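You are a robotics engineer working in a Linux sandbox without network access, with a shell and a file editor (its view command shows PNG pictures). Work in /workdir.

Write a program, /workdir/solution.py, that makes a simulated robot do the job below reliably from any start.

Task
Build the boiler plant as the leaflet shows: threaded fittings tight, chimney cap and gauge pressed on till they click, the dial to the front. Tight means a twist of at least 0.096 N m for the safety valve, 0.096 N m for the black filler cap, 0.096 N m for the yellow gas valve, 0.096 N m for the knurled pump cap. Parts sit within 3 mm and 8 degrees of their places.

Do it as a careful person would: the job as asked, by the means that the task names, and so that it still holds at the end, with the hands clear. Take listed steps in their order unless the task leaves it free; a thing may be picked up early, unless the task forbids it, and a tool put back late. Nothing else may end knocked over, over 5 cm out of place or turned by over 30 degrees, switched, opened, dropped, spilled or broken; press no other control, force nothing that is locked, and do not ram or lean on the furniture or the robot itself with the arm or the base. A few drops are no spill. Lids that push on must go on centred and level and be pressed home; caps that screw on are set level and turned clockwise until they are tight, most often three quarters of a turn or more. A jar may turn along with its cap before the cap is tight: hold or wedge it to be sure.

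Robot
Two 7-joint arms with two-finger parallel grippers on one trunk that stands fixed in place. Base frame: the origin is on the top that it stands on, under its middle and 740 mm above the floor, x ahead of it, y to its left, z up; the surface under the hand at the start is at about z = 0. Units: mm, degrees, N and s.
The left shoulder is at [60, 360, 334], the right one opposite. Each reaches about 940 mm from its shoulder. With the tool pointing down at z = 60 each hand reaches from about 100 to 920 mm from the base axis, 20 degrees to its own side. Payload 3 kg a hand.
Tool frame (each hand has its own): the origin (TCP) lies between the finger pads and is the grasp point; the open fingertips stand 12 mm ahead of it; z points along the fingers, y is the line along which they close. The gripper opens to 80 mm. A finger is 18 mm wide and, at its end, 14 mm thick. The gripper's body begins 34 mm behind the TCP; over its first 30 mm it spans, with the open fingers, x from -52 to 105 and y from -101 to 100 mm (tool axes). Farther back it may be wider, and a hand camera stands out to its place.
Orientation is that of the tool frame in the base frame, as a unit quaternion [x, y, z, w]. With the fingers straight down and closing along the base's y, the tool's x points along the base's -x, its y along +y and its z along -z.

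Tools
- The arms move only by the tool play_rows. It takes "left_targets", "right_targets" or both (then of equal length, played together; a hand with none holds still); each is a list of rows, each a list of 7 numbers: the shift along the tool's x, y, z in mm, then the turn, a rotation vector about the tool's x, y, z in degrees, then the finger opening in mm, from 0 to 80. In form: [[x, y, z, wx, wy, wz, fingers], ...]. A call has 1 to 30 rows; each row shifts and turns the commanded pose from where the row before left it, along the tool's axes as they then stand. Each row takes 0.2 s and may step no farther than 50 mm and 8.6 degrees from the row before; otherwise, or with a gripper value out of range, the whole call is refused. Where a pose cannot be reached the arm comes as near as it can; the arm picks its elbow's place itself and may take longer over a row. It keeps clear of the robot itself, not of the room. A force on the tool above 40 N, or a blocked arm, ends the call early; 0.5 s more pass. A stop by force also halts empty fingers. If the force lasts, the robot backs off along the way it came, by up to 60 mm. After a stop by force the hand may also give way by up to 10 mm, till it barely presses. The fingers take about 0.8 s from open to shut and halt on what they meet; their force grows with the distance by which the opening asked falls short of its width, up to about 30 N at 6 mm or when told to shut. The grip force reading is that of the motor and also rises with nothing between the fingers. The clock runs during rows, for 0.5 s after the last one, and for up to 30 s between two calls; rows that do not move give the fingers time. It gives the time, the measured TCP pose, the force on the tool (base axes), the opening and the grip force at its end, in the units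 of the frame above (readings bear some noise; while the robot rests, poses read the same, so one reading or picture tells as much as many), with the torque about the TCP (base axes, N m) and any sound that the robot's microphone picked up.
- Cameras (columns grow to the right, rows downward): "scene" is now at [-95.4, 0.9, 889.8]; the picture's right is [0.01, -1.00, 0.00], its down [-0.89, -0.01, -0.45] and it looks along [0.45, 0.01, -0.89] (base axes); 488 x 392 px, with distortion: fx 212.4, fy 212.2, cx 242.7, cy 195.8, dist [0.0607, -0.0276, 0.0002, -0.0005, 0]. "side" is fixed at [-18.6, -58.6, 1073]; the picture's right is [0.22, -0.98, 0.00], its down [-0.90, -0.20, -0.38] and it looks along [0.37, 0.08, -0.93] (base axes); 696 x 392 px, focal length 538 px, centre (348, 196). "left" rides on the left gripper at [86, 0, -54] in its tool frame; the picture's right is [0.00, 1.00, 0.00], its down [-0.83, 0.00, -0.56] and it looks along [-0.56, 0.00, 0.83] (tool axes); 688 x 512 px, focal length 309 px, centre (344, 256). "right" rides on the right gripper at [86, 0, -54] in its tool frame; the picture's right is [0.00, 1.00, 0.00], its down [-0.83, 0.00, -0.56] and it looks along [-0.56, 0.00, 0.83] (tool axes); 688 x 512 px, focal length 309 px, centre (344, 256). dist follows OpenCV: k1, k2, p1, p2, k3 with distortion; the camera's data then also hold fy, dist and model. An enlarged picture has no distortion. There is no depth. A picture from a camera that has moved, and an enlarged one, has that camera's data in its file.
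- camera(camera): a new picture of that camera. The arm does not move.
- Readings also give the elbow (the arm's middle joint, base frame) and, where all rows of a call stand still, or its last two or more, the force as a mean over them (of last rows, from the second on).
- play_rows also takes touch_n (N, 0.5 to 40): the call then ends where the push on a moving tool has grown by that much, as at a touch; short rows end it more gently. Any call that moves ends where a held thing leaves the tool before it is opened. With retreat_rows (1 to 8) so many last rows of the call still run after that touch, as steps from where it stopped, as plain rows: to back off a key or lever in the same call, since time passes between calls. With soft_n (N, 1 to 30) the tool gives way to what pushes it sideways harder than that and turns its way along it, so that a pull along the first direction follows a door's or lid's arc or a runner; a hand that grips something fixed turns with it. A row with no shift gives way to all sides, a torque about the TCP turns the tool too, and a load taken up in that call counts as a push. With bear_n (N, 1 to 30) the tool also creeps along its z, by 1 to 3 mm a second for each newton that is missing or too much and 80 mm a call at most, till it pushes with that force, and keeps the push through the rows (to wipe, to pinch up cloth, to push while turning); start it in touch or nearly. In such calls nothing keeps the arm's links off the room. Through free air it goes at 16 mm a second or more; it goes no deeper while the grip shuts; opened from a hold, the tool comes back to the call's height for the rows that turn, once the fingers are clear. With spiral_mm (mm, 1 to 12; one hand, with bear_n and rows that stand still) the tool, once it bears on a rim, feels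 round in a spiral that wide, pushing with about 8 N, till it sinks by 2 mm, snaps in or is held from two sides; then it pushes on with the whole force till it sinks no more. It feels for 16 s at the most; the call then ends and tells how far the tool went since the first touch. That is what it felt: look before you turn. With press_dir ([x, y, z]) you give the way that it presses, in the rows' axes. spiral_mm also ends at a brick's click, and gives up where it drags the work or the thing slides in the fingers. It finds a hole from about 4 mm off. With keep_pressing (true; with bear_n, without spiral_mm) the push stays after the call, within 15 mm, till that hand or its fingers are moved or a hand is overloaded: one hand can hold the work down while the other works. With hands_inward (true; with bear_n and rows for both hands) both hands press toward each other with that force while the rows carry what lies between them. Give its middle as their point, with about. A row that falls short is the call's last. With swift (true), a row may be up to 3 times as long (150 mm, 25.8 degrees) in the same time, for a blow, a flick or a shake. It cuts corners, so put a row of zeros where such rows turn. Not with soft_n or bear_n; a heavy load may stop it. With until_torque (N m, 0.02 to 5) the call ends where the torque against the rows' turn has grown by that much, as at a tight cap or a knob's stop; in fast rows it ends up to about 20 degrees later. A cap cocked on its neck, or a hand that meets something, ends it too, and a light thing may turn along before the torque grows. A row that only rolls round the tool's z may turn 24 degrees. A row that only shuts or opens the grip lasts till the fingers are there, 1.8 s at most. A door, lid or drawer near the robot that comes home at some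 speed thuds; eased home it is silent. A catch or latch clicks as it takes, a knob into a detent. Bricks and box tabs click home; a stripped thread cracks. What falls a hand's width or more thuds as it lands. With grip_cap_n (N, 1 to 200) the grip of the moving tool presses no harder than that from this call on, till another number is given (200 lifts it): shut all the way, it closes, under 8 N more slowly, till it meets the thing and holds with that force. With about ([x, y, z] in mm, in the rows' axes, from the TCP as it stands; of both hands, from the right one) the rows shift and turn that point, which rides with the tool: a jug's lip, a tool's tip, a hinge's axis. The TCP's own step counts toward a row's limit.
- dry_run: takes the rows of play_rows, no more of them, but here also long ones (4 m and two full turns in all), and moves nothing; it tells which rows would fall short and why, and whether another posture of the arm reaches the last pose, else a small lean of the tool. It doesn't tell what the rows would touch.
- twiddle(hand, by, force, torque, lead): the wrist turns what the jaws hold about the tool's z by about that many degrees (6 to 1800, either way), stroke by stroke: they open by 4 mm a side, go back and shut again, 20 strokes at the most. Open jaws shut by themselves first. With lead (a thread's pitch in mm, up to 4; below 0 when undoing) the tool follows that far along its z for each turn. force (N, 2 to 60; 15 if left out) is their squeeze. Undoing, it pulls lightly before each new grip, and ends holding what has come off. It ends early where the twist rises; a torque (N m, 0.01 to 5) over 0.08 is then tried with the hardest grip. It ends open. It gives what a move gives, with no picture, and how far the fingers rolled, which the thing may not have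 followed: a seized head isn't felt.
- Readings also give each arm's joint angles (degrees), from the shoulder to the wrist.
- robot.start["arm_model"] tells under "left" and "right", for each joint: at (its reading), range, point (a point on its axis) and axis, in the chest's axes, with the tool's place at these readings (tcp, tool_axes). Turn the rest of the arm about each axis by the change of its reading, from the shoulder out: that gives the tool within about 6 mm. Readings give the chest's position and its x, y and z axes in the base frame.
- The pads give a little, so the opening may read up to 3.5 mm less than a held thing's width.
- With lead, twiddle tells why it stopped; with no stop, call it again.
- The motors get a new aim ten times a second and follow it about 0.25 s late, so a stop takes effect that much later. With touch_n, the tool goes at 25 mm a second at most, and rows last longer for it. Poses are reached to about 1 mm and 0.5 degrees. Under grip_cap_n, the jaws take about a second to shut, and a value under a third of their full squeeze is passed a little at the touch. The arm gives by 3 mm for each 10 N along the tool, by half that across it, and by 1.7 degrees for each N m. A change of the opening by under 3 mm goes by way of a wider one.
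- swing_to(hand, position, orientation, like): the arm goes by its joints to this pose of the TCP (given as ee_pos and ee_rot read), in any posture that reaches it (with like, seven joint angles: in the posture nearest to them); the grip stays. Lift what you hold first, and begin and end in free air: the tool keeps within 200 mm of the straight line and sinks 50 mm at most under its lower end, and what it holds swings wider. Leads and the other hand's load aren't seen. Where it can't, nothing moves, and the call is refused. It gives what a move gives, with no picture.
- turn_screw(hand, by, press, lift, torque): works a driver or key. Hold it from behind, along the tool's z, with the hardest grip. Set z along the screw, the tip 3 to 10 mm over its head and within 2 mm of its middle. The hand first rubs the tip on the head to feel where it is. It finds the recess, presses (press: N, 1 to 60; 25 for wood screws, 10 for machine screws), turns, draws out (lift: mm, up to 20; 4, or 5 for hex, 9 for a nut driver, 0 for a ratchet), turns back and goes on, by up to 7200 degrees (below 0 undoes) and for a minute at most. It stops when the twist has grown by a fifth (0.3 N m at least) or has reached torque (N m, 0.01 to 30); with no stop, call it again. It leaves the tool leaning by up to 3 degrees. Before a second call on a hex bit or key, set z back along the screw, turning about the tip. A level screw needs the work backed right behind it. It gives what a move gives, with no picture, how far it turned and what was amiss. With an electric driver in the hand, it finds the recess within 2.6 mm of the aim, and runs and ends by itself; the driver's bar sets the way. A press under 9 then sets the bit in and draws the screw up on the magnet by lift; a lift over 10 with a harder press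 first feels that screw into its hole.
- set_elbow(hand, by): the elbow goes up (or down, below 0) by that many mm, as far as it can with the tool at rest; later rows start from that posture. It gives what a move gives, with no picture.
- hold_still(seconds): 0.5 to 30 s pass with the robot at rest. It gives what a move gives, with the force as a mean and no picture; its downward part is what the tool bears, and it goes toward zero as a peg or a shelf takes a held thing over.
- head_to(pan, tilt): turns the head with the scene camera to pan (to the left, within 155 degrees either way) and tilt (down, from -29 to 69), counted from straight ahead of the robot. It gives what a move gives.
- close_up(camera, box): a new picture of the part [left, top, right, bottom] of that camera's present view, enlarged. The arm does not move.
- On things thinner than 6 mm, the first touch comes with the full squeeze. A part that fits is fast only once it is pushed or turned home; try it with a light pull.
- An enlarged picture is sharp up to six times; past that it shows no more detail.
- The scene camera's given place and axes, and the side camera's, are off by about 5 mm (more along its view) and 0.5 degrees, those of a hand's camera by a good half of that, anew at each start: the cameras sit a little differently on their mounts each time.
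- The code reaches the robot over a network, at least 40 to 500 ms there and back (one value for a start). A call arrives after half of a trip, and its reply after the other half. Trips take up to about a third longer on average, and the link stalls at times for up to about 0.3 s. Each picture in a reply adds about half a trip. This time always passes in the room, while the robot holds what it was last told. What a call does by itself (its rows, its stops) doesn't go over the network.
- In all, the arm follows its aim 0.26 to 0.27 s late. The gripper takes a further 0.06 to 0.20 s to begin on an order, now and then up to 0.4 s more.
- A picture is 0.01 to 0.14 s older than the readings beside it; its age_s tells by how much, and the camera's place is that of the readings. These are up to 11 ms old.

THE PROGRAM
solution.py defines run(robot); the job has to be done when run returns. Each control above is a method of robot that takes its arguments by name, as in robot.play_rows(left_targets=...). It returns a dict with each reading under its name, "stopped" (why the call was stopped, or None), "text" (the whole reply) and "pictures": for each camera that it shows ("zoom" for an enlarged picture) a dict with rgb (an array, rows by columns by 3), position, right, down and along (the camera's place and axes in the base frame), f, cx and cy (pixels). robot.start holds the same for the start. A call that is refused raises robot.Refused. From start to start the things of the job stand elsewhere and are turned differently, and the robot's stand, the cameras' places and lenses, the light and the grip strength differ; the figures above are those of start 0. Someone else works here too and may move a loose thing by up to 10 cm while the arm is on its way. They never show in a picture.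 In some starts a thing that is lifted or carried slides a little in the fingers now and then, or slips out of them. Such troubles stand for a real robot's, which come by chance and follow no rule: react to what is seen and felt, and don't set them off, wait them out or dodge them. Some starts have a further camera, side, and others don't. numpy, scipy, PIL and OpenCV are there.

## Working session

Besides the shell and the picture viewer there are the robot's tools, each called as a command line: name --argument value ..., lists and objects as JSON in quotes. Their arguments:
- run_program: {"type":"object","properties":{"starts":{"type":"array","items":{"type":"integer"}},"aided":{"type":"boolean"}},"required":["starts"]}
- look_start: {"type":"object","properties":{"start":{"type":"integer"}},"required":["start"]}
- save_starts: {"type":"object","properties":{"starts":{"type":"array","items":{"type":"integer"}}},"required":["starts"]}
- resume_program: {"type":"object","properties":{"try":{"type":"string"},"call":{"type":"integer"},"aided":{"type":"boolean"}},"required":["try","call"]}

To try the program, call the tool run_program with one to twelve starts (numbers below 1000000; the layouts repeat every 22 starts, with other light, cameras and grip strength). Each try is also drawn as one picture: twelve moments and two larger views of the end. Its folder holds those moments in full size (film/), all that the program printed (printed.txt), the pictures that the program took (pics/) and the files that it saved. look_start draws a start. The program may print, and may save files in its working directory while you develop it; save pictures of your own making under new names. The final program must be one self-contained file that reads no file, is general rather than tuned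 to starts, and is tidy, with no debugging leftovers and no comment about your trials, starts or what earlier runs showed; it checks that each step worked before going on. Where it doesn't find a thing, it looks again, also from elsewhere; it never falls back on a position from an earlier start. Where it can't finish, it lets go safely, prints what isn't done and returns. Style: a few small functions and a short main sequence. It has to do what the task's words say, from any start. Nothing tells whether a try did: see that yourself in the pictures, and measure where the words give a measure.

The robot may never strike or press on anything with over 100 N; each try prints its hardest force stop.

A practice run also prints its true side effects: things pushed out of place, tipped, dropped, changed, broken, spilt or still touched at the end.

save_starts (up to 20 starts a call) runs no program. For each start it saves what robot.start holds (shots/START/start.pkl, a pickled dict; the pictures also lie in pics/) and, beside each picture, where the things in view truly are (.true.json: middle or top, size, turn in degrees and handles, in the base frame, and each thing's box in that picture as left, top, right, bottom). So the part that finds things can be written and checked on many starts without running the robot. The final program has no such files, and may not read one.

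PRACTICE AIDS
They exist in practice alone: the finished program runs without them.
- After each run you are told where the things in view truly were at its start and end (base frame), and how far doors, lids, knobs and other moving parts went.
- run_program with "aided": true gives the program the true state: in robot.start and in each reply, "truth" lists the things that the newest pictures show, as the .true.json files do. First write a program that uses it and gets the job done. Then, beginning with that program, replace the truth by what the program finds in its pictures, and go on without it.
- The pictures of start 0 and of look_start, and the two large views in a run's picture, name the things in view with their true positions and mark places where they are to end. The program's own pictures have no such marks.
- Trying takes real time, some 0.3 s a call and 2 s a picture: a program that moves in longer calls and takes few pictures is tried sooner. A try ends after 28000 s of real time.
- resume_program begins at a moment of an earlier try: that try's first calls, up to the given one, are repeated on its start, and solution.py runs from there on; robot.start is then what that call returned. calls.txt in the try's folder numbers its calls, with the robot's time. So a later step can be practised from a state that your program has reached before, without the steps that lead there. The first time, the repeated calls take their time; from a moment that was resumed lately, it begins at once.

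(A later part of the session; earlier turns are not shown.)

run_program --starts '[142,66,70,71,74,75,78,79,81,84,85,82]'

```text
start 142: the program ran to its end; ended at 2445 s after 1268 calls; force stops 0; side effects: none; picture: runs/042_start142/film.png
truly, at the start (base frame, mm): boiler bedplate middle [380.0, 50.0, 7.0], turned -90.0 degrees; ceramic burner middle [328.0, 381.0, 34.0], turned -78.0 degrees; boiler saddle middle [201.0, 404.0, 33.0], turned 41.0 degrees; boiler saddle middle [203.0, 319.0, 31.0], turned -105.0 degrees; copper boiler middle [479.0, 372.0, 47.0], turned -78.0 degrees; steam dome middle [347.0, -413.0, 15.0], turned -23.0 degrees; black chimney middle [311.0, 218.0, 40.0], turned 59.0 degrees; red gas tank middle [150.0, 88.0, 31.0], turned 177.0 degrees; blue water tank middle [209.0, 167.0, 24.0], turned -146.0 degrees; hand pump middle [405.0, 402.0, 34.0], turned -78.0 degrees; pump ram middle [418.0, -415.0, 24.0], turned -19.0 degrees; yellow gas pipe middle [444.0, -206.0, 31.0], turned 98.0 degrees; white feed pipe middle [181.0, -263.0, 21.0], turned -86.0 degrees; blue water pipe middle [192.0, -334.0, 7.0], turned -138.0 degrees; safety valve middle [363.0, 70.0, 30.0], turned 137.0 degrees; black filler cap middle [248.0, -252.0, 21.0], turned -78.0 degrees
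truly, at the end (base frame, mm): boiler bedplate middle [380.0, 50.0, 7.0], turned -90.0 degrees; ceramic burner middle [408.0, 50.0, 32.0], turned -90.0 degrees; boiler saddle middle [425.0, 151.0, 31.0], turned -90.0 degrees; boiler saddle middle [426.0, -53.0, 31.0], turned -90.0 degrees; copper boiler middle [417.0, 49.0, 79.0], turned -90.0 degrees; steam dome middle [425.0, 40.0, 116.0], turned 168.0 degrees; black chimney middle [425.0, 117.0, 132.0], turned -41.0 degrees; red gas tank middle [326.0, 132.0, 39.0], turned -89.0 degrees; blue water tank middle [322.0, -63.0, 32.0], turned 86.0 degrees; hand pump middle [322.0, 25.0, 32.0], turned -90.0 degrees; pump ram middle [322.0, 4.0, 52.0], turned 23.0 degrees; yellow gas pipe middle [353.0, 106.0, 69.0], turned 1.0 degrees; white feed pipe middle [355.0, 69.0, 69.0], turned 179.0 degrees; blue water pipe middle [322.0, -41.0, 69.0], turned 90.0 degrees; safety valve middle [426.0, 77.0, 123.0], turned -136.0 degrees; black filler cap middle [426.0, 4.0, 111.0], turned -115.0 degrees
The boiler plant is built.

start 66: the program ran to its end; ended at 2805 s after 1359 calls; force stops 0; side effects: none; picture: runs/042_start66/film.png
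truly, at the start (base frame, mm): boiler bedplate middle [380.0, 0.0, 7.0], turned -90.0 degrees; ceramic burner middle [328.0, 331.0, 34.0], turned -78.0 degrees; boiler saddle middle [209.0, 385.0, 33.0], turned -59.0 degrees; boiler saddle middle [161.0, 154.0, 23.0], turned 131.0 degrees; copper boiler middle [479.0, 322.0, 47.0], turned -78.0 degrees; steam dome middle [154.0, -150.0, 15.0], turned 99.0 degrees; black chimney middle [270.0, 191.0, 40.0], turned -78.0 degrees; red gas tank middle [355.0, 454.0, 31.0], turned -19.0 degrees; blue water tank middle [167.0, 248.0, 24.0], turned -126.0 degrees; hand pump middle [405.0, 352.0, 34.0], turned -78.0 degrees; wing valve middle [177.0, -283.0, 10.0], turned -138.0 degrees; pump ram middle [387.0, -352.0, 34.0], turned -9.0 degrees; yellow gas pipe middle [351.0, 123.0, 15.0], turned 99.0 degrees; white feed pipe middle [501.0, -32.0, 21.0], turned -104.0 degrees; blue water pipe middle [486.0, -315.0, 20.0], turned 166.0 degrees; safety valve middle [379.0, -473.0, 22.0], turned -77.0 degrees
truly, at the end (base frame, mm): boiler bedplate middle [380.0, 0.0, 7.0], turned -90.0 degrees; ceramic burner middle [408.0, 0.0, 32.0], turned -90.0 degrees; boiler saddle middle [425.0, -103.0, 31.0], turned 90.0 degrees; boiler saddle middle [425.0, 101.0, 31.0], turned 90.0 degrees; copper boiler middle [416.0, 0.0, 79.0], turned -90.0 degrees; steam dome middle [425.0, -10.0, 116.0], turned 146.0 degrees; black chimney middle [425.0, 68.0, 132.0], turned -19.0 degrees; red gas tank middle [326.0, 82.0, 39.0], turned -90.0 degrees; blue water tank middle [322.0, -113.0, 32.0], turned 176.0 degrees; hand pump middle [322.0, -25.0, 32.0], turned -90.0 degrees; wing valve middle [322.0, -17.0, 39.0], turned -27.0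 degrees; pump ram middle [322.0, -45.0, 52.0], turned 148.0 degrees; yellow gas pipe middle [353.0, 55.0, 69.0], turned -180.0 degrees; white feed pipe middle [354.0, 19.0, 69.0], turned 179.0 degrees; blue water pipe middle [322.0, -91.0, 69.0], turned 89.0 degrees; safety valve middle [425.0, 27.0, 123.0], turned 81.0 degrees
The boiler plant is built.

start 70: the program ran to its end; ended at 1899 s after 888 calls; force stops 0; side effects: none; picture: runs/042_start70/film.png
truly, at the start (base frame, mm): boiler bedplate middle [380.0, 0.0, 7.0], turned -90.0 degrees; ceramic burner middle [329.0, 340.0, 34.0], turned -81.0 degrees; boiler saddle middle [156.0, 96.0, 23.0], turned -125.0 degrees; boiler saddle middle [259.0, 18.0, 23.0], turned -16.0 degrees; copper boiler middle [479.0, 322.0, 47.0], turned -81.0 degrees; steam dome middle [173.0, -367.0, 15.0], turned 145.0 degrees; black chimney middle [245.0, 193.0, 40.0], turned -53.0 degrees; red gas tank middle [590.0, 293.0, 31.0], turned 67.0 degrees; blue water tank middle [417.0, 227.0, 34.0], turned -81.0 degrees; hand pump middle [162.0, 237.0, 27.0], turned -145.0 degrees; wing valve middle [566.0, -284.0, 10.0], turned -60.0 degrees; pump ram middle [411.0, -218.0, 34.0], turned 177.0 degrees; yellow gas pipe middle [304.0, -167.0, 21.0], turned -12.0 degrees; white feed pipe middle [502.0, -398.0, 31.0], turned -175.0 degrees; blue water pipe middle [339.0, -343.0, 31.0], turned 122.0 degrees; safety valve middle [293.0, -91.0, 30.0], turned 16.0 degrees
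truly, at the end (base frame, mm): boiler bedplate middle [380.0, 0.0, 7.0], turned -90.0 degrees; ceramic burner middle [408.0, 0.0, 32.0], turned -90.0 degrees; boiler saddle middle [425.0, 102.0, 31.0], turned 90.0 degrees; boiler saddle middle [424.0, -103.0, 31.0], turned 90.0 degrees; copper boiler middle [416.0, -1.0, 79.0], turned -91.0 degrees; steam dome middle [425.0, -10.0, 116.0], turned -7.0 degrees; black chimney middle [426.0, 68.0, 132.0], turned -18.0 degrees; red gas tank middle [590.0, 293.0, 31.0], turned 67.0 degrees; blue water tank middle [322.0, -113.0, 32.0], turned 174.0 degrees; hand pump middle [322.0, -25.0, 32.0], turned -90.0 degrees; wing valve middle [566.0, -284.0, 10.0], turned -60.0 degrees; pump ram middle [411.0, -218.0, 34.0], turned 177.0 degrees; yellow gas pipe middle [304.0, -167.0, 21.0], turned -12.0 degrees; white feed pipe middle [502.0, -398.0, 31.0], turned -175.0 degrees; blue water pipe middle [339.0, -343.0, 31.0], turned 122.0 degrees; safety valve middle [425.0, 27.0, 123.0], turned 9.0 degrees
Stopped: the gas tank could not be fitted
Not done: gas tank, wing valve, pump cap, gas valve, pump ram, yellow pipe, white pipe, blue pipe

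start 71: the program ran to its end; ended at 3801 s after 2228 calls; force stops 1, the hardest at 40 N; side effects: none; picture: runs/042_start71/film.png
truly, at the start (base frame, mm): boiler bedplate middle [321.0, 84.0, 7.0], turned -15.0 degrees; ceramic burner middle [328.0, 431.0, 34.0], turned -78.0 degrees; boiler saddle middle [185.0, 339.0, 10.0], turned -129.0 degrees; boiler saddle middle [412.0, 263.0, 23.0], turned -88.0 degrees; copper boiler middle [479.0, 422.0, 47.0], turned -78.0 degrees; steam dome middle [170.0, -158.0, 15.0], turned 170.0 degrees; black chimney middle [270.0, 291.0, 40.0], turned -78.0 degrees; red gas tank middle [167.0, 475.0, 36.0], turned 90.0 degrees; blue water tank middle [349.0, 298.0, 34.0], turned 68.0 degrees; hand pump middle [587.0, 414.0, 24.0], turned -102.0 degrees; wing valve middle [466.0, 31.0, 10.0], turned 4.0 degrees; pump ram middle [592.0, -186.0, 24.0], turned -91.0 degrees; yellow gas pipe middle [222.0, -18.0, 21.0], turned 95.0 degrees; white feed pipe middle [396.0, -258.0, 31.0], turned -80.0 degrees; blue water pipe middle [318.0, -185.0, 31.0], turned -168.0 degrees; safety valve middle [176.0, 130.0, 22.0], turned -34.0 degrees
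truly, at the end (base frame, mm): boiler bedplate middle [321.0, 84.0, 7.0], turned -15.0 degrees; ceramic burner middle [328.0, 110.0, 32.0], turned -15.0 degrees; boiler saddle middle [234.0, 153.0, 31.0], turned -15.0 degrees; boiler saddle middle [431.0, 100.0, 31.0], turned -15.0 degrees; copper boiler middle [331.0, 117.0, 79.0], turned -15.0 degrees; steam dome middle [341.0, 123.0, 116.0], turned -77.0 degrees; black chimney middle [268.0, 143.0, 132.0], turned 100.0 degrees; red gas tank middle [123.0, 459.0, 35.0], turned 142.0 degrees; blue water tank middle [373.0, 464.0, 34.0], turned 111.0 degrees; wing valve middle [466.0, 31.0, 10.0], turned 4.0 degrees; pump ram middle [592.0, -186.0, 24.0], turned -91.0 degrees; yellow gas pipe middle [396.0, -139.0, 32.0], turned 100.0 degrees; white feed pipe middle [396.0, -258.0, 31.0], turned -80.0 degrees; blue water pipe middle [318.0, -185.0, 31.0], turned -168.0 degrees; safety valve middle [306.0, 133.0, 123.0], turned 66.0 degrees; black filler cap middle [377.0, 114.0, 111.0], turned -75.0 degrees
Stopped: the pump could not be fitted
Not done: pump, water tank, gas tank, wing valve, pump cap, gas valve, pump ram, yellow pipe, white pipe, blue pipe

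start 74: the program ran to its end; ended at 3019 s after 1383 calls; force stops 0; side effects: none; picture: runs/042_start74/film.png
truly, at the start (base frame, mm): boiler bedplate middle [380.0, -50.0, 7.0], turned -90.0 degrees; ceramic burner middle [328.0, 281.0, 34.0], turned -78.0 degrees; boiler saddle middle [200.0, 369.0, 28.0], turned 169.0 degrees; boiler saddle middle [175.0, 255.0, 28.0], turned 81.0 degrees; copper boiler middle [479.0, 272.0, 47.0], turned -78.0 degrees; steam dome middle [252.0, -128.0, 15.0], turned 167.0 degrees; black chimney middle [284.0, 114.0, 40.0], turned -79.0 degrees; red gas tank middle [183.0, 185.0, 35.0], turned 146.0 degrees; blue water tank middle [182.0, 40.0, 24.0], turned -124.0 degrees; hand pump middle [405.0, 302.0, 34.0], turned -78.0 degrees; wing valve middle [435.0, -180.0, 18.0], turned 12.0 degrees; pump ram middle [569.0, -395.0, 24.0], turned -96.0 degrees; yellow gas pipe middle [435.0, -321.0, 31.0], turned 60.0 degrees; white feed pipe middle [518.0, -423.0, 17.0], turned -40.0 degrees; blue water pipe middle [275.0, -523.0, 21.0], turned -17.0 degrees; safety valve middle [160.0, -213.0, 22.0], turned 127.0 degrees
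truly, at the end (base frame, mm): boiler bedplate middle [380.0, -50.0, 7.0], turned -90.0 degrees; ceramic burner middle [408.0, -50.0, 32.0], turned -90.0 degrees; boiler saddle middle [425.0, 52.0, 31.0], turned 90.0 degrees; boiler saddle middle [425.0, -152.0, 31.0], turned 90.0 degrees; copper boiler middle [416.0, -51.0, 79.0], turned -90.0 degrees; steam dome middle [425.0, -60.0, 116.0], turned 130.0 degrees; black chimney middle [426.0, 17.0, 132.0], turned 140.0 degrees; red gas tank middle [326.0, 32.0, 39.0], turned -89.0 degrees; blue water tank middle [323.0, -163.0, 32.0], turned 174.0 degrees; hand pump middle [322.0, -75.0, 32.0], turned -89.0 degrees; wing valve middle [322.0, -67.0, 39.0], turned -145.0 degrees; pump ram middle [322.0, -96.0, 52.0], turned -117.0 degrees; yellow gas pipe middle [353.0, 6.0, 69.0], turned -179.0 degrees; white feed pipe middle [354.0, -32.0, 69.0], turned 179.0 degrees; blue water pipe middle [323.0, -141.0, 69.0], turned 90.0 degrees; safety valve middle [425.0, -23.0, 123.0], turned -176.0 degrees
The boiler plant is built.

start 75: the program ran to its end; ended at 2580 s after 1314 calls; force stops 0; side effects: none; picture: runs/042_start75/film.png
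truly, at the start (base frame, mm): boiler bedplate middle [380.0, 150.0, 7.0], turned -90.0 degrees; ceramic burner middle [149.0, 553.0, 24.0], turned -104.0 degrees; boiler saddle middle [246.0, 190.0, 23.0], turned -18.0 degrees; boiler saddle middle [222.0, 350.0, 33.0], turned 100.0 degrees; copper boiler middle [479.0, 472.0, 47.0], turned -78.0 degrees; steam dome middle [208.0, 49.0, 15.0], turned -83.0 degrees; black chimney middle [300.0, 339.0, 40.0], turned 17.0 degrees; red gas tank middle [201.0, 310.0, 31.0], turned 45.0 degrees; blue water tank middle [580.0, 497.0, 24.0], turned -162.0 degrees; hand pump middle [308.0, 556.0, 34.0], turned -143.0 degrees; pump ram middle [144.0, -140.0, 24.0], turned -172.0 degrees; yellow gas pipe middle [381.0, -141.0, 31.0], turned -28.0 degrees; white feed pipe middle [488.0, -285.0, 21.0], turned 39.0 degrees; blue water pipe middle [572.0, -110.0, 21.0], turned 77.0 degrees; safety valve middle [461.0, 138.0, 30.0], turned -80.0 degrees; black filler cap middle [256.0, -179.0, 19.0], turned -162.0 degrees
truly, at the end (base frame, mm): boiler bedplate middle [380.0, 150.0, 7.0], turned -90.0 degrees; ceramic burner middle [407.0, 150.0, 32.0], turned -90.0 degrees; boiler saddle middle [424.0, 252.0, 31.0], turned -90.0 degrees; boiler saddle middle [425.0, 48.0, 31.0], turned -90.0 degrees; copper boiler middle [415.0, 149.0, 79.0], turned -90.0 degrees; steam dome middle [424.0, 141.0, 116.0], turned -51.0 degrees; black chimney middle [425.0, 217.0, 132.0], turned 84.0 degrees; red gas tank middle [326.0, 232.0, 39.0], turned -89.0 degrees; blue water tank middle [322.0, 37.0, 32.0], turned 82.0 degrees; hand pump middle [322.0, 125.0, 32.0], turned -89.0 degrees; pump ram middle [322.0, 104.0, 52.0], turned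 -60.0 degrees; yellow gas pipe middle [353.0, 206.0, 69.0], turned -179.0 degrees; white feed pipe middle [354.0, 169.0, 69.0], turned -1.0 degrees; blue water pipe middle [323.0, 59.0, 69.0], turned 90.0 degrees; safety valve middle [424.0, 177.0, 123.0], turned -100.0 degrees; black filler cap middle [424.0, 104.0, 111.0], turned 104.0 degrees
The boiler plant is built.

start 78: the program ran to its end; ended at 3200 s after 1539 calls; force stops 1, the hardest at 46 N; side effects: none; picture: runs/042_start78/film.png
truly, at the start (base frame, mm): boiler bedplate middle [330.0, 0.0, 7.0], turned -90.0 degrees; ceramic burner middle [278.0, 332.0, 34.0], turned -79.0 degrees; boiler saddle middle [147.0, 213.0, 23.0], turned 33.0 degrees; boiler saddle middle [165.0, 269.0, 33.0], turned 50.0 degrees; copper boiler middle [429.0, 321.0, 47.0], turned -79.0 degrees; steam dome middle [265.0, -449.0, 15.0], turned -29.0 degrees; black chimney middle [219.0, 193.0, 40.0], turned -79.0 degrees; red gas tank middle [303.0, 187.0, 41.0], turned -70.0 degrees; blue water tank middle [125.0, 88.0, 24.0], turned -41.0 degrees; hand pump middle [177.0, 450.0, 24.0], turned -103.0 degrees; wing valve middle [423.0, -452.0, 10.0], turned -160.0 degrees; yellow gas pipe middle [101.0, -11.0, 21.0], turned -63.0 degrees; white feed pipe middle [375.0, -166.0, 30.0], turned -103.0 degrees; blue water pipe middle [340.0, -433.0, 11.0], turned 85.0 degrees; safety valve middle [415.0, -218.0, 32.0], turned -17.0 degrees; black filler cap middle [225.0, -331.0, 20.0], turned -169.0 degrees
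truly, at the end (base frame, mm): boiler bedplate middle [330.0, 0.0, 7.0], turned -90.0 degrees; ceramic burner middle [357.0, -1.0, 32.0], turned -90.0 degrees; boiler saddle middle [375.0, 102.0, 31.0], turned 90.0 degrees; boiler saddle middle [375.0, -103.0, 31.0], turned 90.0 degrees; copper boiler middle [367.0, -1.0, 79.0], turned -90.0 degrees; steam dome middle [375.0, -10.0, 116.0], turned -176.0 degrees; black chimney middle [375.0, 67.0, 132.0], turned 27.0 degrees; red gas tank middle [276.0, 82.0, 39.0], turned -89.0 degrees; blue water tank middle [272.0, -113.0, 32.0], turned -74.0 degrees; hand pump middle [272.0, -24.0, 32.0], turned -90.0 degrees; wing valve middle [272.0, -16.0, 39.0], turned -3.0 degrees; pump ram middle [273.0, -45.0, 52.0], turned 39.0 degrees; yellow gas pipe middle [303.0, 56.0, 69.0], turned -1.0 degrees; white feed pipe middle [304.0, 19.0, 69.0], turned -1.0 degrees; blue water pipe middle [272.0, -91.0, 69.0], turned 89.0 degrees; safety valve middle [375.0, 27.0, 123.0], turned 163.0 degrees
The boiler plant is built.

start 79: the program ran to its end; ended at 2607 s after 1293 calls; force stops 0; side effects: none; picture: runs/042_start79/film.png
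truly, at the start (base frame, mm): boiler bedplate middle [380.0, 100.0, 7.0], turned -90.0 degrees; ceramic burner middle [328.0, 431.0, 34.0], turned -78.0 degrees; boiler saddle middle [204.0, 435.0, 33.0], turned 46.0 degrees; boiler saddle middle [248.0, 557.0, 23.0], turned 29.0 degrees; copper boiler middle [479.0, 422.0, 47.0], turned -78.0 degrees; steam dome middle [422.0, -207.0, 25.0], turned 22.0 degrees; black chimney middle [270.0, 291.0, 40.0], turned -78.0 degrees; red gas tank middle [172.0, 104.0, 31.0], turned -65.0 degrees; blue water tank middle [248.0, 122.0, 24.0], turned 88.0 degrees; hand pump middle [236.0, 327.0, 34.0], turned 96.0 degrees; pump ram middle [192.0, -96.0, 24.0], turned 70.0 degrees; yellow gas pipe middle [157.0, 0.0, 21.0], turned 171.0 degrees; white feed pipe middle [206.0, -205.0, 16.0], turned -108.0 degrees; blue water pipe middle [355.0, -22.0, 29.0], turned -136.0 degrees; safety valve middle [243.0, -21.0, 22.0], turned -29.0 degrees; black filler cap middle [248.0, -202.0, 21.0], turned -78.0 degrees
truly, at the end (base frame, mm): boiler bedplate middle [380.0, 100.0, 7.0], turned -90.0 degrees; ceramic burner middle [407.0, 100.0, 32.0], turned -90.0 degrees; boiler saddle middle [426.0, -1.0, 31.0], turned -90.0 degrees; boiler saddle middle [426.0, 203.0, 31.0], turned 90.0 degrees; copper boiler middle [417.0, 101.0, 79.0], turned -90.0 degrees; steam dome middle [426.0, 92.0, 116.0], turned -149.0 degrees; black chimney middle [426.0, 169.0, 132.0], turned 177.0 degrees; red gas tank middle [326.0, 182.0, 39.0], turned -89.0 degrees; blue water tank middle [322.0, -13.0, 32.0], turned 12.0 degrees; hand pump middle [322.0, 75.0, 32.0], turned -90.0 degrees; pump ram middle [323.0, 54.0, 52.0], turned -22.0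 degrees; yellow gas pipe middle [352.0, 156.0, 69.0], turned -1.0 degrees; white feed pipe middle [354.0, 120.0, 69.0], turned -179.0 degrees; blue water pipe middle [322.0, 9.0, 69.0], turned 89.0 degrees; safety valve middle [426.0, 129.0, 123.0], turned -20.0 degrees; black filler cap middle [426.0, 56.0, 111.0], turned -120.0 degrees
The boiler plant is built.

start 81: the program ran to its end; ended at 2747 s after 1438 calls; force stops 0; side effects: none; picture: runs/042_start81/film.png
truly, at the start (base frame, mm): boiler bedplate middle [380.0, -50.0, 7.0], turned -90.0 degrees; ceramic burner middle [328.0, 281.0, 34.0], turned -78.0 degrees; boiler saddle middle [192.0, 251.0, 30.0], turned -103.0 degrees; boiler saddle middle [137.0, 117.0, 23.0], turned 71.0 degrees; copper boiler middle [479.0, 272.0, 47.0], turned -78.0 degrees; steam dome middle [429.0, -381.0, 25.0], turned -178.0 degrees; black chimney middle [270.0, 141.0, 40.0], turned -78.0 degrees; red gas tank middle [144.0, -55.0, 31.0], turned 170.0 degrees; blue water tank middle [200.0, 30.0, 24.0], turned 80.0 degrees; hand pump middle [405.0, 302.0, 34.0], turned -78.0 degrees; wing valve middle [389.0, -214.0, 10.0], turned 148.0 degrees; pump ram middle [270.0, -512.0, 24.0], turned -56.0 degrees; yellow gas pipe middle [290.0, -160.0, 12.0], turned 93.0 degrees; white feed pipe middle [493.0, -130.0, 21.0], turned -126.0 degrees; blue water pipe middle [411.0, -119.0, 29.0], turned -137.0 degrees; safety valve middle [182.0, -335.0, 12.0], turned -169.0 degrees
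truly, at the end (base frame, mm): boiler bedplate middle [380.0, -50.0, 7.0], turned -90.0 degrees; ceramic burner middle [407.0, -50.0, 32.0], turned -90.0 degrees; boiler saddle middle [425.0, 52.0, 31.0], turned 90.0 degrees; boiler saddle middle [425.0, -152.0, 31.0], turned -90.0 degrees; copper boiler middle [417.0, -50.0, 79.0], turned -90.0 degrees; steam dome middle [426.0, -58.0, 116.0], turned 117.0 degrees; black chimney middle [426.0, 18.0, 132.0], turned -157.0 degrees; red gas tank middle [326.0, 33.0, 39.0], turned -89.0 degrees; blue water tank middle [322.0, -163.0, 32.0], turned 54.0 degrees; hand pump middle [323.0, -75.0, 32.0], turned -90.0 degrees; wing valve middle [323.0, -67.0, 39.0], turned -175.0 degrees; pump ram middle [323.0, -97.0, 52.0], turned 105.0 degrees; yellow gas pipe middle [353.0, 7.0, 69.0], turned 180.0 degrees; white feed pipe middle [355.0, -31.0, 69.0], turned 0.0 degrees; blue water pipe middle [323.0, -142.0, 69.0], turned -90.0 degrees; safety valve middle [426.0, -22.0, 123.0], turned 5.0 degrees
The boiler plant is built.

start 84: the program ran to its end; ended at 3072 s after 1452 calls; force stops 0; side effects: none; picture: runs/042_start84/film.png
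truly, at the start (base frame, mm): boiler bedplate middle [331.0, 158.0, 7.0], turned 170.0 degrees; ceramic burner middle [328.0, 481.0, 34.0], turned -78.0 degrees; boiler saddle middle [142.0, 499.0, 23.0], turned -92.0 degrees; boiler saddle middle [251.0, 368.0, 33.0], turned 83.0 degrees; copper boiler middle [479.0, 472.0, 47.0], turned -78.0 degrees; steam dome middle [444.0, -189.0, 25.0], turned 133.0 degrees; black chimney middle [270.0, 341.0, 40.0], turned -78.0 degrees; red gas tank middle [338.0, 607.0, 31.0], turned 104.0 degrees; blue water tank middle [422.0, 373.0, 34.0], turned -78.0 degrees; hand pump middle [405.0, 502.0, 34.0], turned -78.0 degrees; pump ram middle [421.0, -254.0, 34.0], turned -54.0 degrees; yellow gas pipe middle [168.0, -217.0, 21.0], turned 14.0 degrees; white feed pipe middle [317.0, 271.0, 11.0], turned -2.0 degrees; blue water pipe middle [467.0, -317.0, 21.0], turned 13.0 degrees; safety valve middle [285.0, 128.0, 30.0], turned -101.0 degrees; black filler cap middle [251.0, -192.0, 20.0], turned 152.0 degrees
truly, at the end (base frame, mm): boiler bedplate middle [331.0, 158.0, 7.0], turned 170.0 degrees; ceramic burner middle [327.0, 131.0, 32.0], turned 169.0 degrees; boiler saddle middle [423.0, 95.0, 31.0], turned 170.0 degrees; boiler saddle middle [223.0, 132.0, 31.0], turned -10.0 degrees; copper boiler middle [325.0, 122.0, 79.0], turned 170.0 degrees; steam dome middle [315.0, 114.0, 116.0], turned -124.0 degrees; black chimney middle [390.0, 101.0, 132.0], turned -79.0 degrees; red gas tank middle [422.0, 196.0, 39.0], turned 171.0 degrees; blue water tank middle [231.0, 236.0, 32.0], turned 9.0 degrees; hand pump middle [317.0, 220.0, 32.0], turned 169.0 degrees; pump ram middle [296.0, 224.0, 52.0], turned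 -174.0 degrees; yellow gas pipe middle [391.0, 175.0, 69.0], turned 80.0 degrees; white feed pipe middle [355.0, 180.0, 69.0], turned -100.0 degrees; blue water pipe middle [252.0, 231.0, 69.0], turned -10.0 degrees; safety valve middle [351.0, 108.0, 123.0], turned 159.0 degrees; black filler cap middle [279.0, 121.0, 111.0], turned 135.0 degrees
The boiler plant is built.

start 85: the program ran to its end; ended at 2686 s after 1400 calls; force stops 0; side effects: none; picture: runs/042_start85/film.png
truly, at the start (base frame, mm): boiler bedplate middle [339.0, -80.0, 7.0], turned 0.0 degrees; ceramic burner middle [313.0, 289.0, 34.0], turned -80.0 degrees; boiler saddle middle [179.0, 142.0, 23.0], turned -140.0 degrees; boiler saddle middle [313.0, 108.0, 29.0], turned -161.0 degrees; copper boiler middle [463.0, 274.0, 47.0], turned -80.0 degrees; steam dome middle [413.0, -381.0, 25.0], turned 175.0 degrees; black chimney middle [250.0, 151.0, 40.0], turned -80.0 degrees; red gas tank middle [220.0, 425.0, 31.0], turned 105.0 degrees; blue water tank middle [403.0, 96.0, 24.0], turned -159.0 degrees; hand pump middle [144.0, 235.0, 24.0], turned -135.0 degrees; pump ram middle [489.0, -191.0, 24.0], turned 160.0 degrees; yellow gas pipe middle [432.0, -201.0, 21.0], turned -164.0 degrees; white feed pipe middle [419.0, -127.0, 29.0], turned 133.0 degrees; blue water pipe middle [288.0, -521.0, 21.0], turned 178.0 degrees; safety valve middle [340.0, 32.0, 22.0], turned 92.0 degrees; black filler cap middle [248.0, -352.0, 21.0], turned -78.0 degrees
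truly, at the end (base frame, mm): boiler bedplate middle [339.0, -80.0, 7.0], turned 0.0 degrees; ceramic burner middle [340.0, -53.0, 32.0], turned 0.0 degrees; boiler saddle middle [441.0, -34.0, 31.0], turned 0.0 degrees; boiler saddle middle [237.0, -34.0, 31.0], turned 0.0 degrees; copper boiler middle [339.0, -43.0, 79.0], turned 0.0 degrees; steam dome middle [348.0, -34.0, 116.0], turned 58.0 degrees; black chimney middle [271.0, -34.0, 132.0], turned -145.0 degrees; red gas tank middle [257.0, -134.0, 39.0], turned 0.0 degrees; blue water tank middle [452.0, -138.0, 32.0], turned 44.0 degrees; hand pump middle [364.0, -138.0, 32.0], turned 0.0 degrees; pump ram middle [385.0, -138.0, 52.0], turned -64.0 degrees; yellow gas pipe middle [284.0, -108.0, 69.0], turned 90.0 degrees; white feed pipe middle [320.0, -105.0, 69.0], turned 90.0 degrees; blue water pipe middle [430.0, -137.0, 69.0], turned -180.0 degrees; safety valve middle [311.0, -34.0, 123.0], turned 62.0 degrees; black filler cap middle [384.0, -34.0, 111.0], turned -75.0 degrees
The boiler plant is built.

start 82: the program ran to its end; ended at 2456 s after 1273 calls; force stops 0; side effects: none; picture: runs/042_start82/film.png
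truly, at the start (base frame, mm): boiler bedplate middle [380.0, 50.0, 7.0], turned -90.0 degrees; ceramic burner middle [277.0, 385.0, 34.0], turned 108.0 degrees; boiler saddle middle [187.0, 454.0, 23.0], turned 123.0 degrees; boiler saddle middle [190.0, 329.0, 23.0], turned 33.0 degrees; copper boiler middle [479.0, 372.0, 47.0], turned -78.0 degrees; steam dome middle [154.0, -169.0, 15.0], turned 113.0 degrees; black chimney middle [270.0, 241.0, 40.0], turned -78.0 degrees; red gas tank middle [194.0, 170.0, 31.0], turned -50.0 degrees; blue water tank middle [202.0, 257.0, 29.0], turned -86.0 degrees; hand pump middle [405.0, 402.0, 34.0], turned -78.0 degrees; wing valve middle [173.0, -24.0, 10.0], turned 168.0 degrees; pump ram middle [203.0, -359.0, 24.0], turned -159.0 degrees; yellow gas pipe middle [334.0, -170.0, 31.0], turned 136.0 degrees; white feed pipe middle [254.0, -31.0, 21.0], turned -1.0 degrees; blue water pipe middle [436.0, -196.0, 31.0], turned 77.0 degrees; safety valve middle [419.0, -358.0, 32.0], turned -87.0 degrees
truly, at the end (base frame, mm): boiler bedplate middle [380.0, 50.0, 7.0], turned -90.0 degrees; ceramic burner middle [407.0, 51.0, 32.0], turned -90.0 degrees; boiler saddle middle [425.0, -52.0, 31.0], turned -90.0 degrees; boiler saddle middle [425.0, 153.0, 31.0], turned -90.0 degrees; copper boiler middle [416.0, 51.0, 79.0], turned -90.0 degrees; steam dome middle [425.0, 42.0, 116.0], turned -151.0 degrees; black chimney middle [425.0, 119.0, 132.0], turned 16.0 degrees; red gas tank middle [326.0, 133.0, 39.0], turned -90.0 degrees; blue water tank middle [322.0, -63.0, 32.0], turned 171.0 degrees; hand pump middle [322.0, 25.0, 32.0], turned -90.0 degrees; wing valve middle [321.0, 33.0, 39.0], turned 2.0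 degrees; pump ram middle [321.0, 4.0, 52.0], turned 83.0 degrees; yellow gas pipe middle [353.0, 106.0, 69.0], turned -180.0 degrees; white feed pipe middle [354.0, 69.0, 69.0], turned 1.0 degrees; blue water pipe middle [322.0, -41.0, 69.0], turned -90.0 degrees; safety valve middle [425.0, 79.0, 123.0], turned -46.0 degrees
The boiler plant is built.
```

```bash
cd /workdir && cat tmp/g1_041.txt | cut -c1-260 | tail -14; ls runs/042_start70 runs/042_start70/pics | head -20; ls runs/042_start70/pics | wc -l; tail -150 runs/042_start70/calls.txt | cut -c1-220
```

```text
7 moves 23 cpu 54 safety_valve>T:8r burner:12l (fil 105/7) safety_valve:26r (saf 108/9) chimney_cap:11l gas_tank:14r wing_valve:11l pump_cap:10l (pum 18/17) (gas 78/6) yellow_pipe>T:9r yellow_pipe>H:20l blue_pipe:11l
17 moves 25 cpu 74 NOGRASP-burner safety_valve>H:4l dome>T:7l yellow_pipe>T:9r white_pipe>H:5r NOGRASP-burner burner:12r (fil 105/7) (saf 108/9) chimney_cap:11l wing_valve:19r pump_cap:10l (pum 18/17) (gas 72/6) yellow_pipe>T:20l
18 moves 24 cpu 68 right_saddle>T:20l safety_valve>H:5l white_pipe>T:9r left_saddle:12l (fil 102/7) (saf 108/9) chimney_cap:10l pump:10l wing_valve:11r pump_cap:11r (pum 18/17) (gas 111/5) white_pipe>T:27r
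0 moves 23 cpu 66 gas_valve>H:5l yellow_pipe>T:22r white_pipe>H:5l left_saddle:12l (fil 105/7) (saf 108/9) chimney_cap:12l wing_valve:13l pump_cap:11l (pum 24/17) (gas 108/6) blue_pipe:14l
1 moves 25 cpu 68 dome>T:5l wing_valve>H:12l gas_valve>T:5l white_pipe>H:15l filler_cap>T:12l filler_cap:14l (fil 105/7) (saf 108/9) dome:13r gauge:18r chimney_cap:14l wing_valve:13l pump_cap:11l (pum 21/17) (gas 108/5)
2 moves 23 cpu 74 gas_valve>H:6l yellow_pipe>H:3r white_pipe>H:4l left_saddle:12r right_saddle:14l boiler:15l filler_cap:11l (fil 102/7) (saf 108/9) chimney_cap:14l wing_valve:11r pump_cap:10l (pum 21/17) (gas 54/8)
4 moves 24 cpu 66 safety_valve>H:4l gas_valve>H:5l (fil 105/7) (saf 108/9) dome>T:17l chimney_cap:12l pump>T:11r wing_valve:11r pump_cap:11l (pum 21/17) (gas 108/6)
8 moves 23 cpu 64 wing_valve>H:11l gas_valve>H:5l left_saddle:12r right_saddle:10r (fil 102/7) (saf 108/9) chimney_cap:14l wing_valve:13l pump_cap:11l (pum 21/17) (gas 108/5) white_pipe>T:15r blue_pipe:10r
9 moves 21 cpu 60 safety_valve>H:4l right_saddle:15r burner:11l filler_cap:13l (fil 102/7) (saf 108/9) dome:13r chimney_cap:10l wing_valve:11r pump_cap:11l (pum 21/17) (gas 69/6)
11 moves 23 cpu 59 gas_valve>H:5l pump_ram>H:4r burner:10l filler_cap>T:18r filler_cap:16r (fil 102/7) (saf 108/9) chimney_cap:12l wing_valve:11l pump_cap:11l (pum 21/17) (gas 108/6) blue_pipe:15r
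13 moves 23 cpu 53 gas_valve>H:6l blue_pipe>H:3r left_saddle:10l (fil 105/7) (saf 108/9) chimney_cap:11l wing_valve:13l pump_cap:10l (pum 18/17) (gas 72/6) white_pipe>T:24l
14 moves 22 cpu 55 yellow_pipe>H:6l white_pipe>H:5l (fil 102/7) (saf 108/9) chimney_cap:10l gas_tank:11r wing_valve:11l pump_cap:11l (pum 18/17) (gas 78/6)
16 moves 22 cpu 62 right_saddle>T:19r white_pipe>H:6l left_saddle:11l burner:15l (fil 105/7) (saf 108/9) chimney_cap:10l wing_valve:11l pump_cap:10l (pum 18/17) (gas 72/6) pump_ram:10l
19 moves 22 cpu 72 white_pipe>H:5r filler_cap:11l (fil 105/7) (saf 108/9) chimney_cap:15l pump>T:12r gas_tank:13l wing_valve:13l pump_cap:11l (pum 18/16) (gas 111/7)
runs/042_start70:
calls.txt
film
film.png
pics
printed.txt
solution.py

runs/042_start70/pics:
000_left.json
000_left.png
000_right.json
000_right.png
000_scene.json
000_scene.png
000_side.json
000_side.png
006_left.json
006_left.png
010_left.json
422
739 1616.8 s close_up
740 1619.0 s play_rows
741 1619.3 s close_up
742 1619.7 s close_up
743 1626.2 s play_rows
744 1627.8 s play_rows
745 1630.2 s play_rows
746 1631.6 s play_rows
747 1633.4 s play_rows
748 1633.9 s dry_run
749 1636.3 s play_rows
750 1636.6 s close_up
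751 1637.2 s dry_run
752 1642.6 s play_rows
753 1643.0 s close_up
754 1643.7 s dry_run
755 1646.4 s play_rows
756 1646.7 s close_up
757 1647.3 s dry_run
758 1653.1 s play_rows
759 1653.5 s dry_run
760 1659.1 s play_rows
761 1659.3 s close_up
762 1660.3 s dry_run
763 1665.9 s play_rows
764 1666.3 s dry_run
765 1666.6 s close_up
766 1668.4 s play_rows
767 1671.3 s play_rows
768 1673.5 s play_rows
769 1675.9 s play_rows
770 1676.3 s dry_run
771 1681.3 s play_rows
772 1683.2 s play_rows
773 1683.5 s dry_run
774 1688.8 s play_rows
775 1689.1 s close_up
776 1689.5 s close_up
777 1690.0 s close_up
778 1692.3 s play_rows
779 1692.6 s close_up
780 1693.1 s close_up
781 1698.5 s play_rows
782 1700.1 s play_rows
783 1702.0 s play_rows
784 1709.0 s play_rows
785 1710.2 s play_rows
786 1712.4 s play_rows
787 1712.9 s dry_run
788 1716.6 s play_rows
789 1716.8 s close_up
790 1717.5 s dry_run
791 1722.5 s play_rows
792 1722.8 s dry_run
793 1728.4 s play_rows
794 1728.7 s close_up
795 1729.5 s dry_run
796 1735.2 s play_rows
797 1735.5 s dry_run
798 1740.2 s play_rows
799 1740.5 s close_up
800 1741.1 s dry_run
801 1745.0 s play_rows
802 1745.2 s close_up
803 1750.3 s dry_run
804 1753.7 s play_rows
805 1754.0 s close_up
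806 1754.6 s dry_run
807 1757.8 s play_rows
808 1758.1 s close_up
809 1760.5 s dry_run
810 1763.9 s play_rows
811 1764.2 s close_up
812 1764.8 s dry_run
813 1768.2 s play_rows
814 1768.5 s close_up
815 1771.0 s dry_run
816 1774.4 s play_rows
817 1774.7 s close_up
818 1775.2 s dry_run
819 1778.5 s play_rows
820 1778.8 s close_up
821 1780.7 s dry_run
822 1784.2 s play_rows
823 1784.5 s close_up
824 1785.0 s dry_run
825 1788.2 s play_rows
826 1788.6 s close_up
827 1790.7 s dry_run
828 1794.1 s play_rows
829 1794.4 s close_up
830 1795.0 s dry_run
831 1798.2 s play_rows
832 1798.5 s close_up
833 1800.8 s dry_run
834 1804.2 s play_rows
835 1804.5 s close_up
836 1805.2 s dry_run
837 1808.4 s play_rows
838 1808.7 s close_up
839 1810.9 s dry_run
840 1814.3 s play_rows
841 1814.6 s close_up
842 1815.3 s dry_run
843 1818.6 s play_rows
844 1818.9 s close_up
845 1821.4 s dry_run
846 1824.8 s play_rows
847 1825.1 s close_up
848 1825.7 s dry_run
849 1829.0 s play_rows
850 1829.3 s close_up
851 1832.0 s dry_run
852 1835.5 s play_rows
853 1835.8 s close_up
854 1836.4 s dry_run
855 1839.6 s play_rows
856 1839.9 s close_up
857 1842.0 s dry_run
858 1845.5 s play_rows
859 1845.8 s close_up
860 1846.3 s dry_run
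861 1849.5 s play_rows
862 1849.8 s close_up
863 1852.3 s dry_run
864 1855.8 s play_rows
865 1856.1 s close_up
866 1856.7 s dry_run
867 1859.9 s play_rows
868 1860.2 s close_up
869 1862.8 s dry_run
870 1866.3 s play_rows
871 1866.5 s close_up
872 1867.2 s dry_run
873 1870.5 s play_rows
874 1870.7 s close_up
875 1873.3 s dry_run
876 1876.8 s play_rows
877 1877.1 s close_up
878 1877.7 s dry_run
879 1880.9 s play_rows
880 1881.2 s close_up
881 1883.7 s dry_run
882 1887.1 s play_rows
883 1887.4 s close_up
884 1888.0 s dry_run
885 1891.3 s play_rows
886 1891.6 s close_up
887 1893.8 s dry_run
888 1899.2 s play_rows
```

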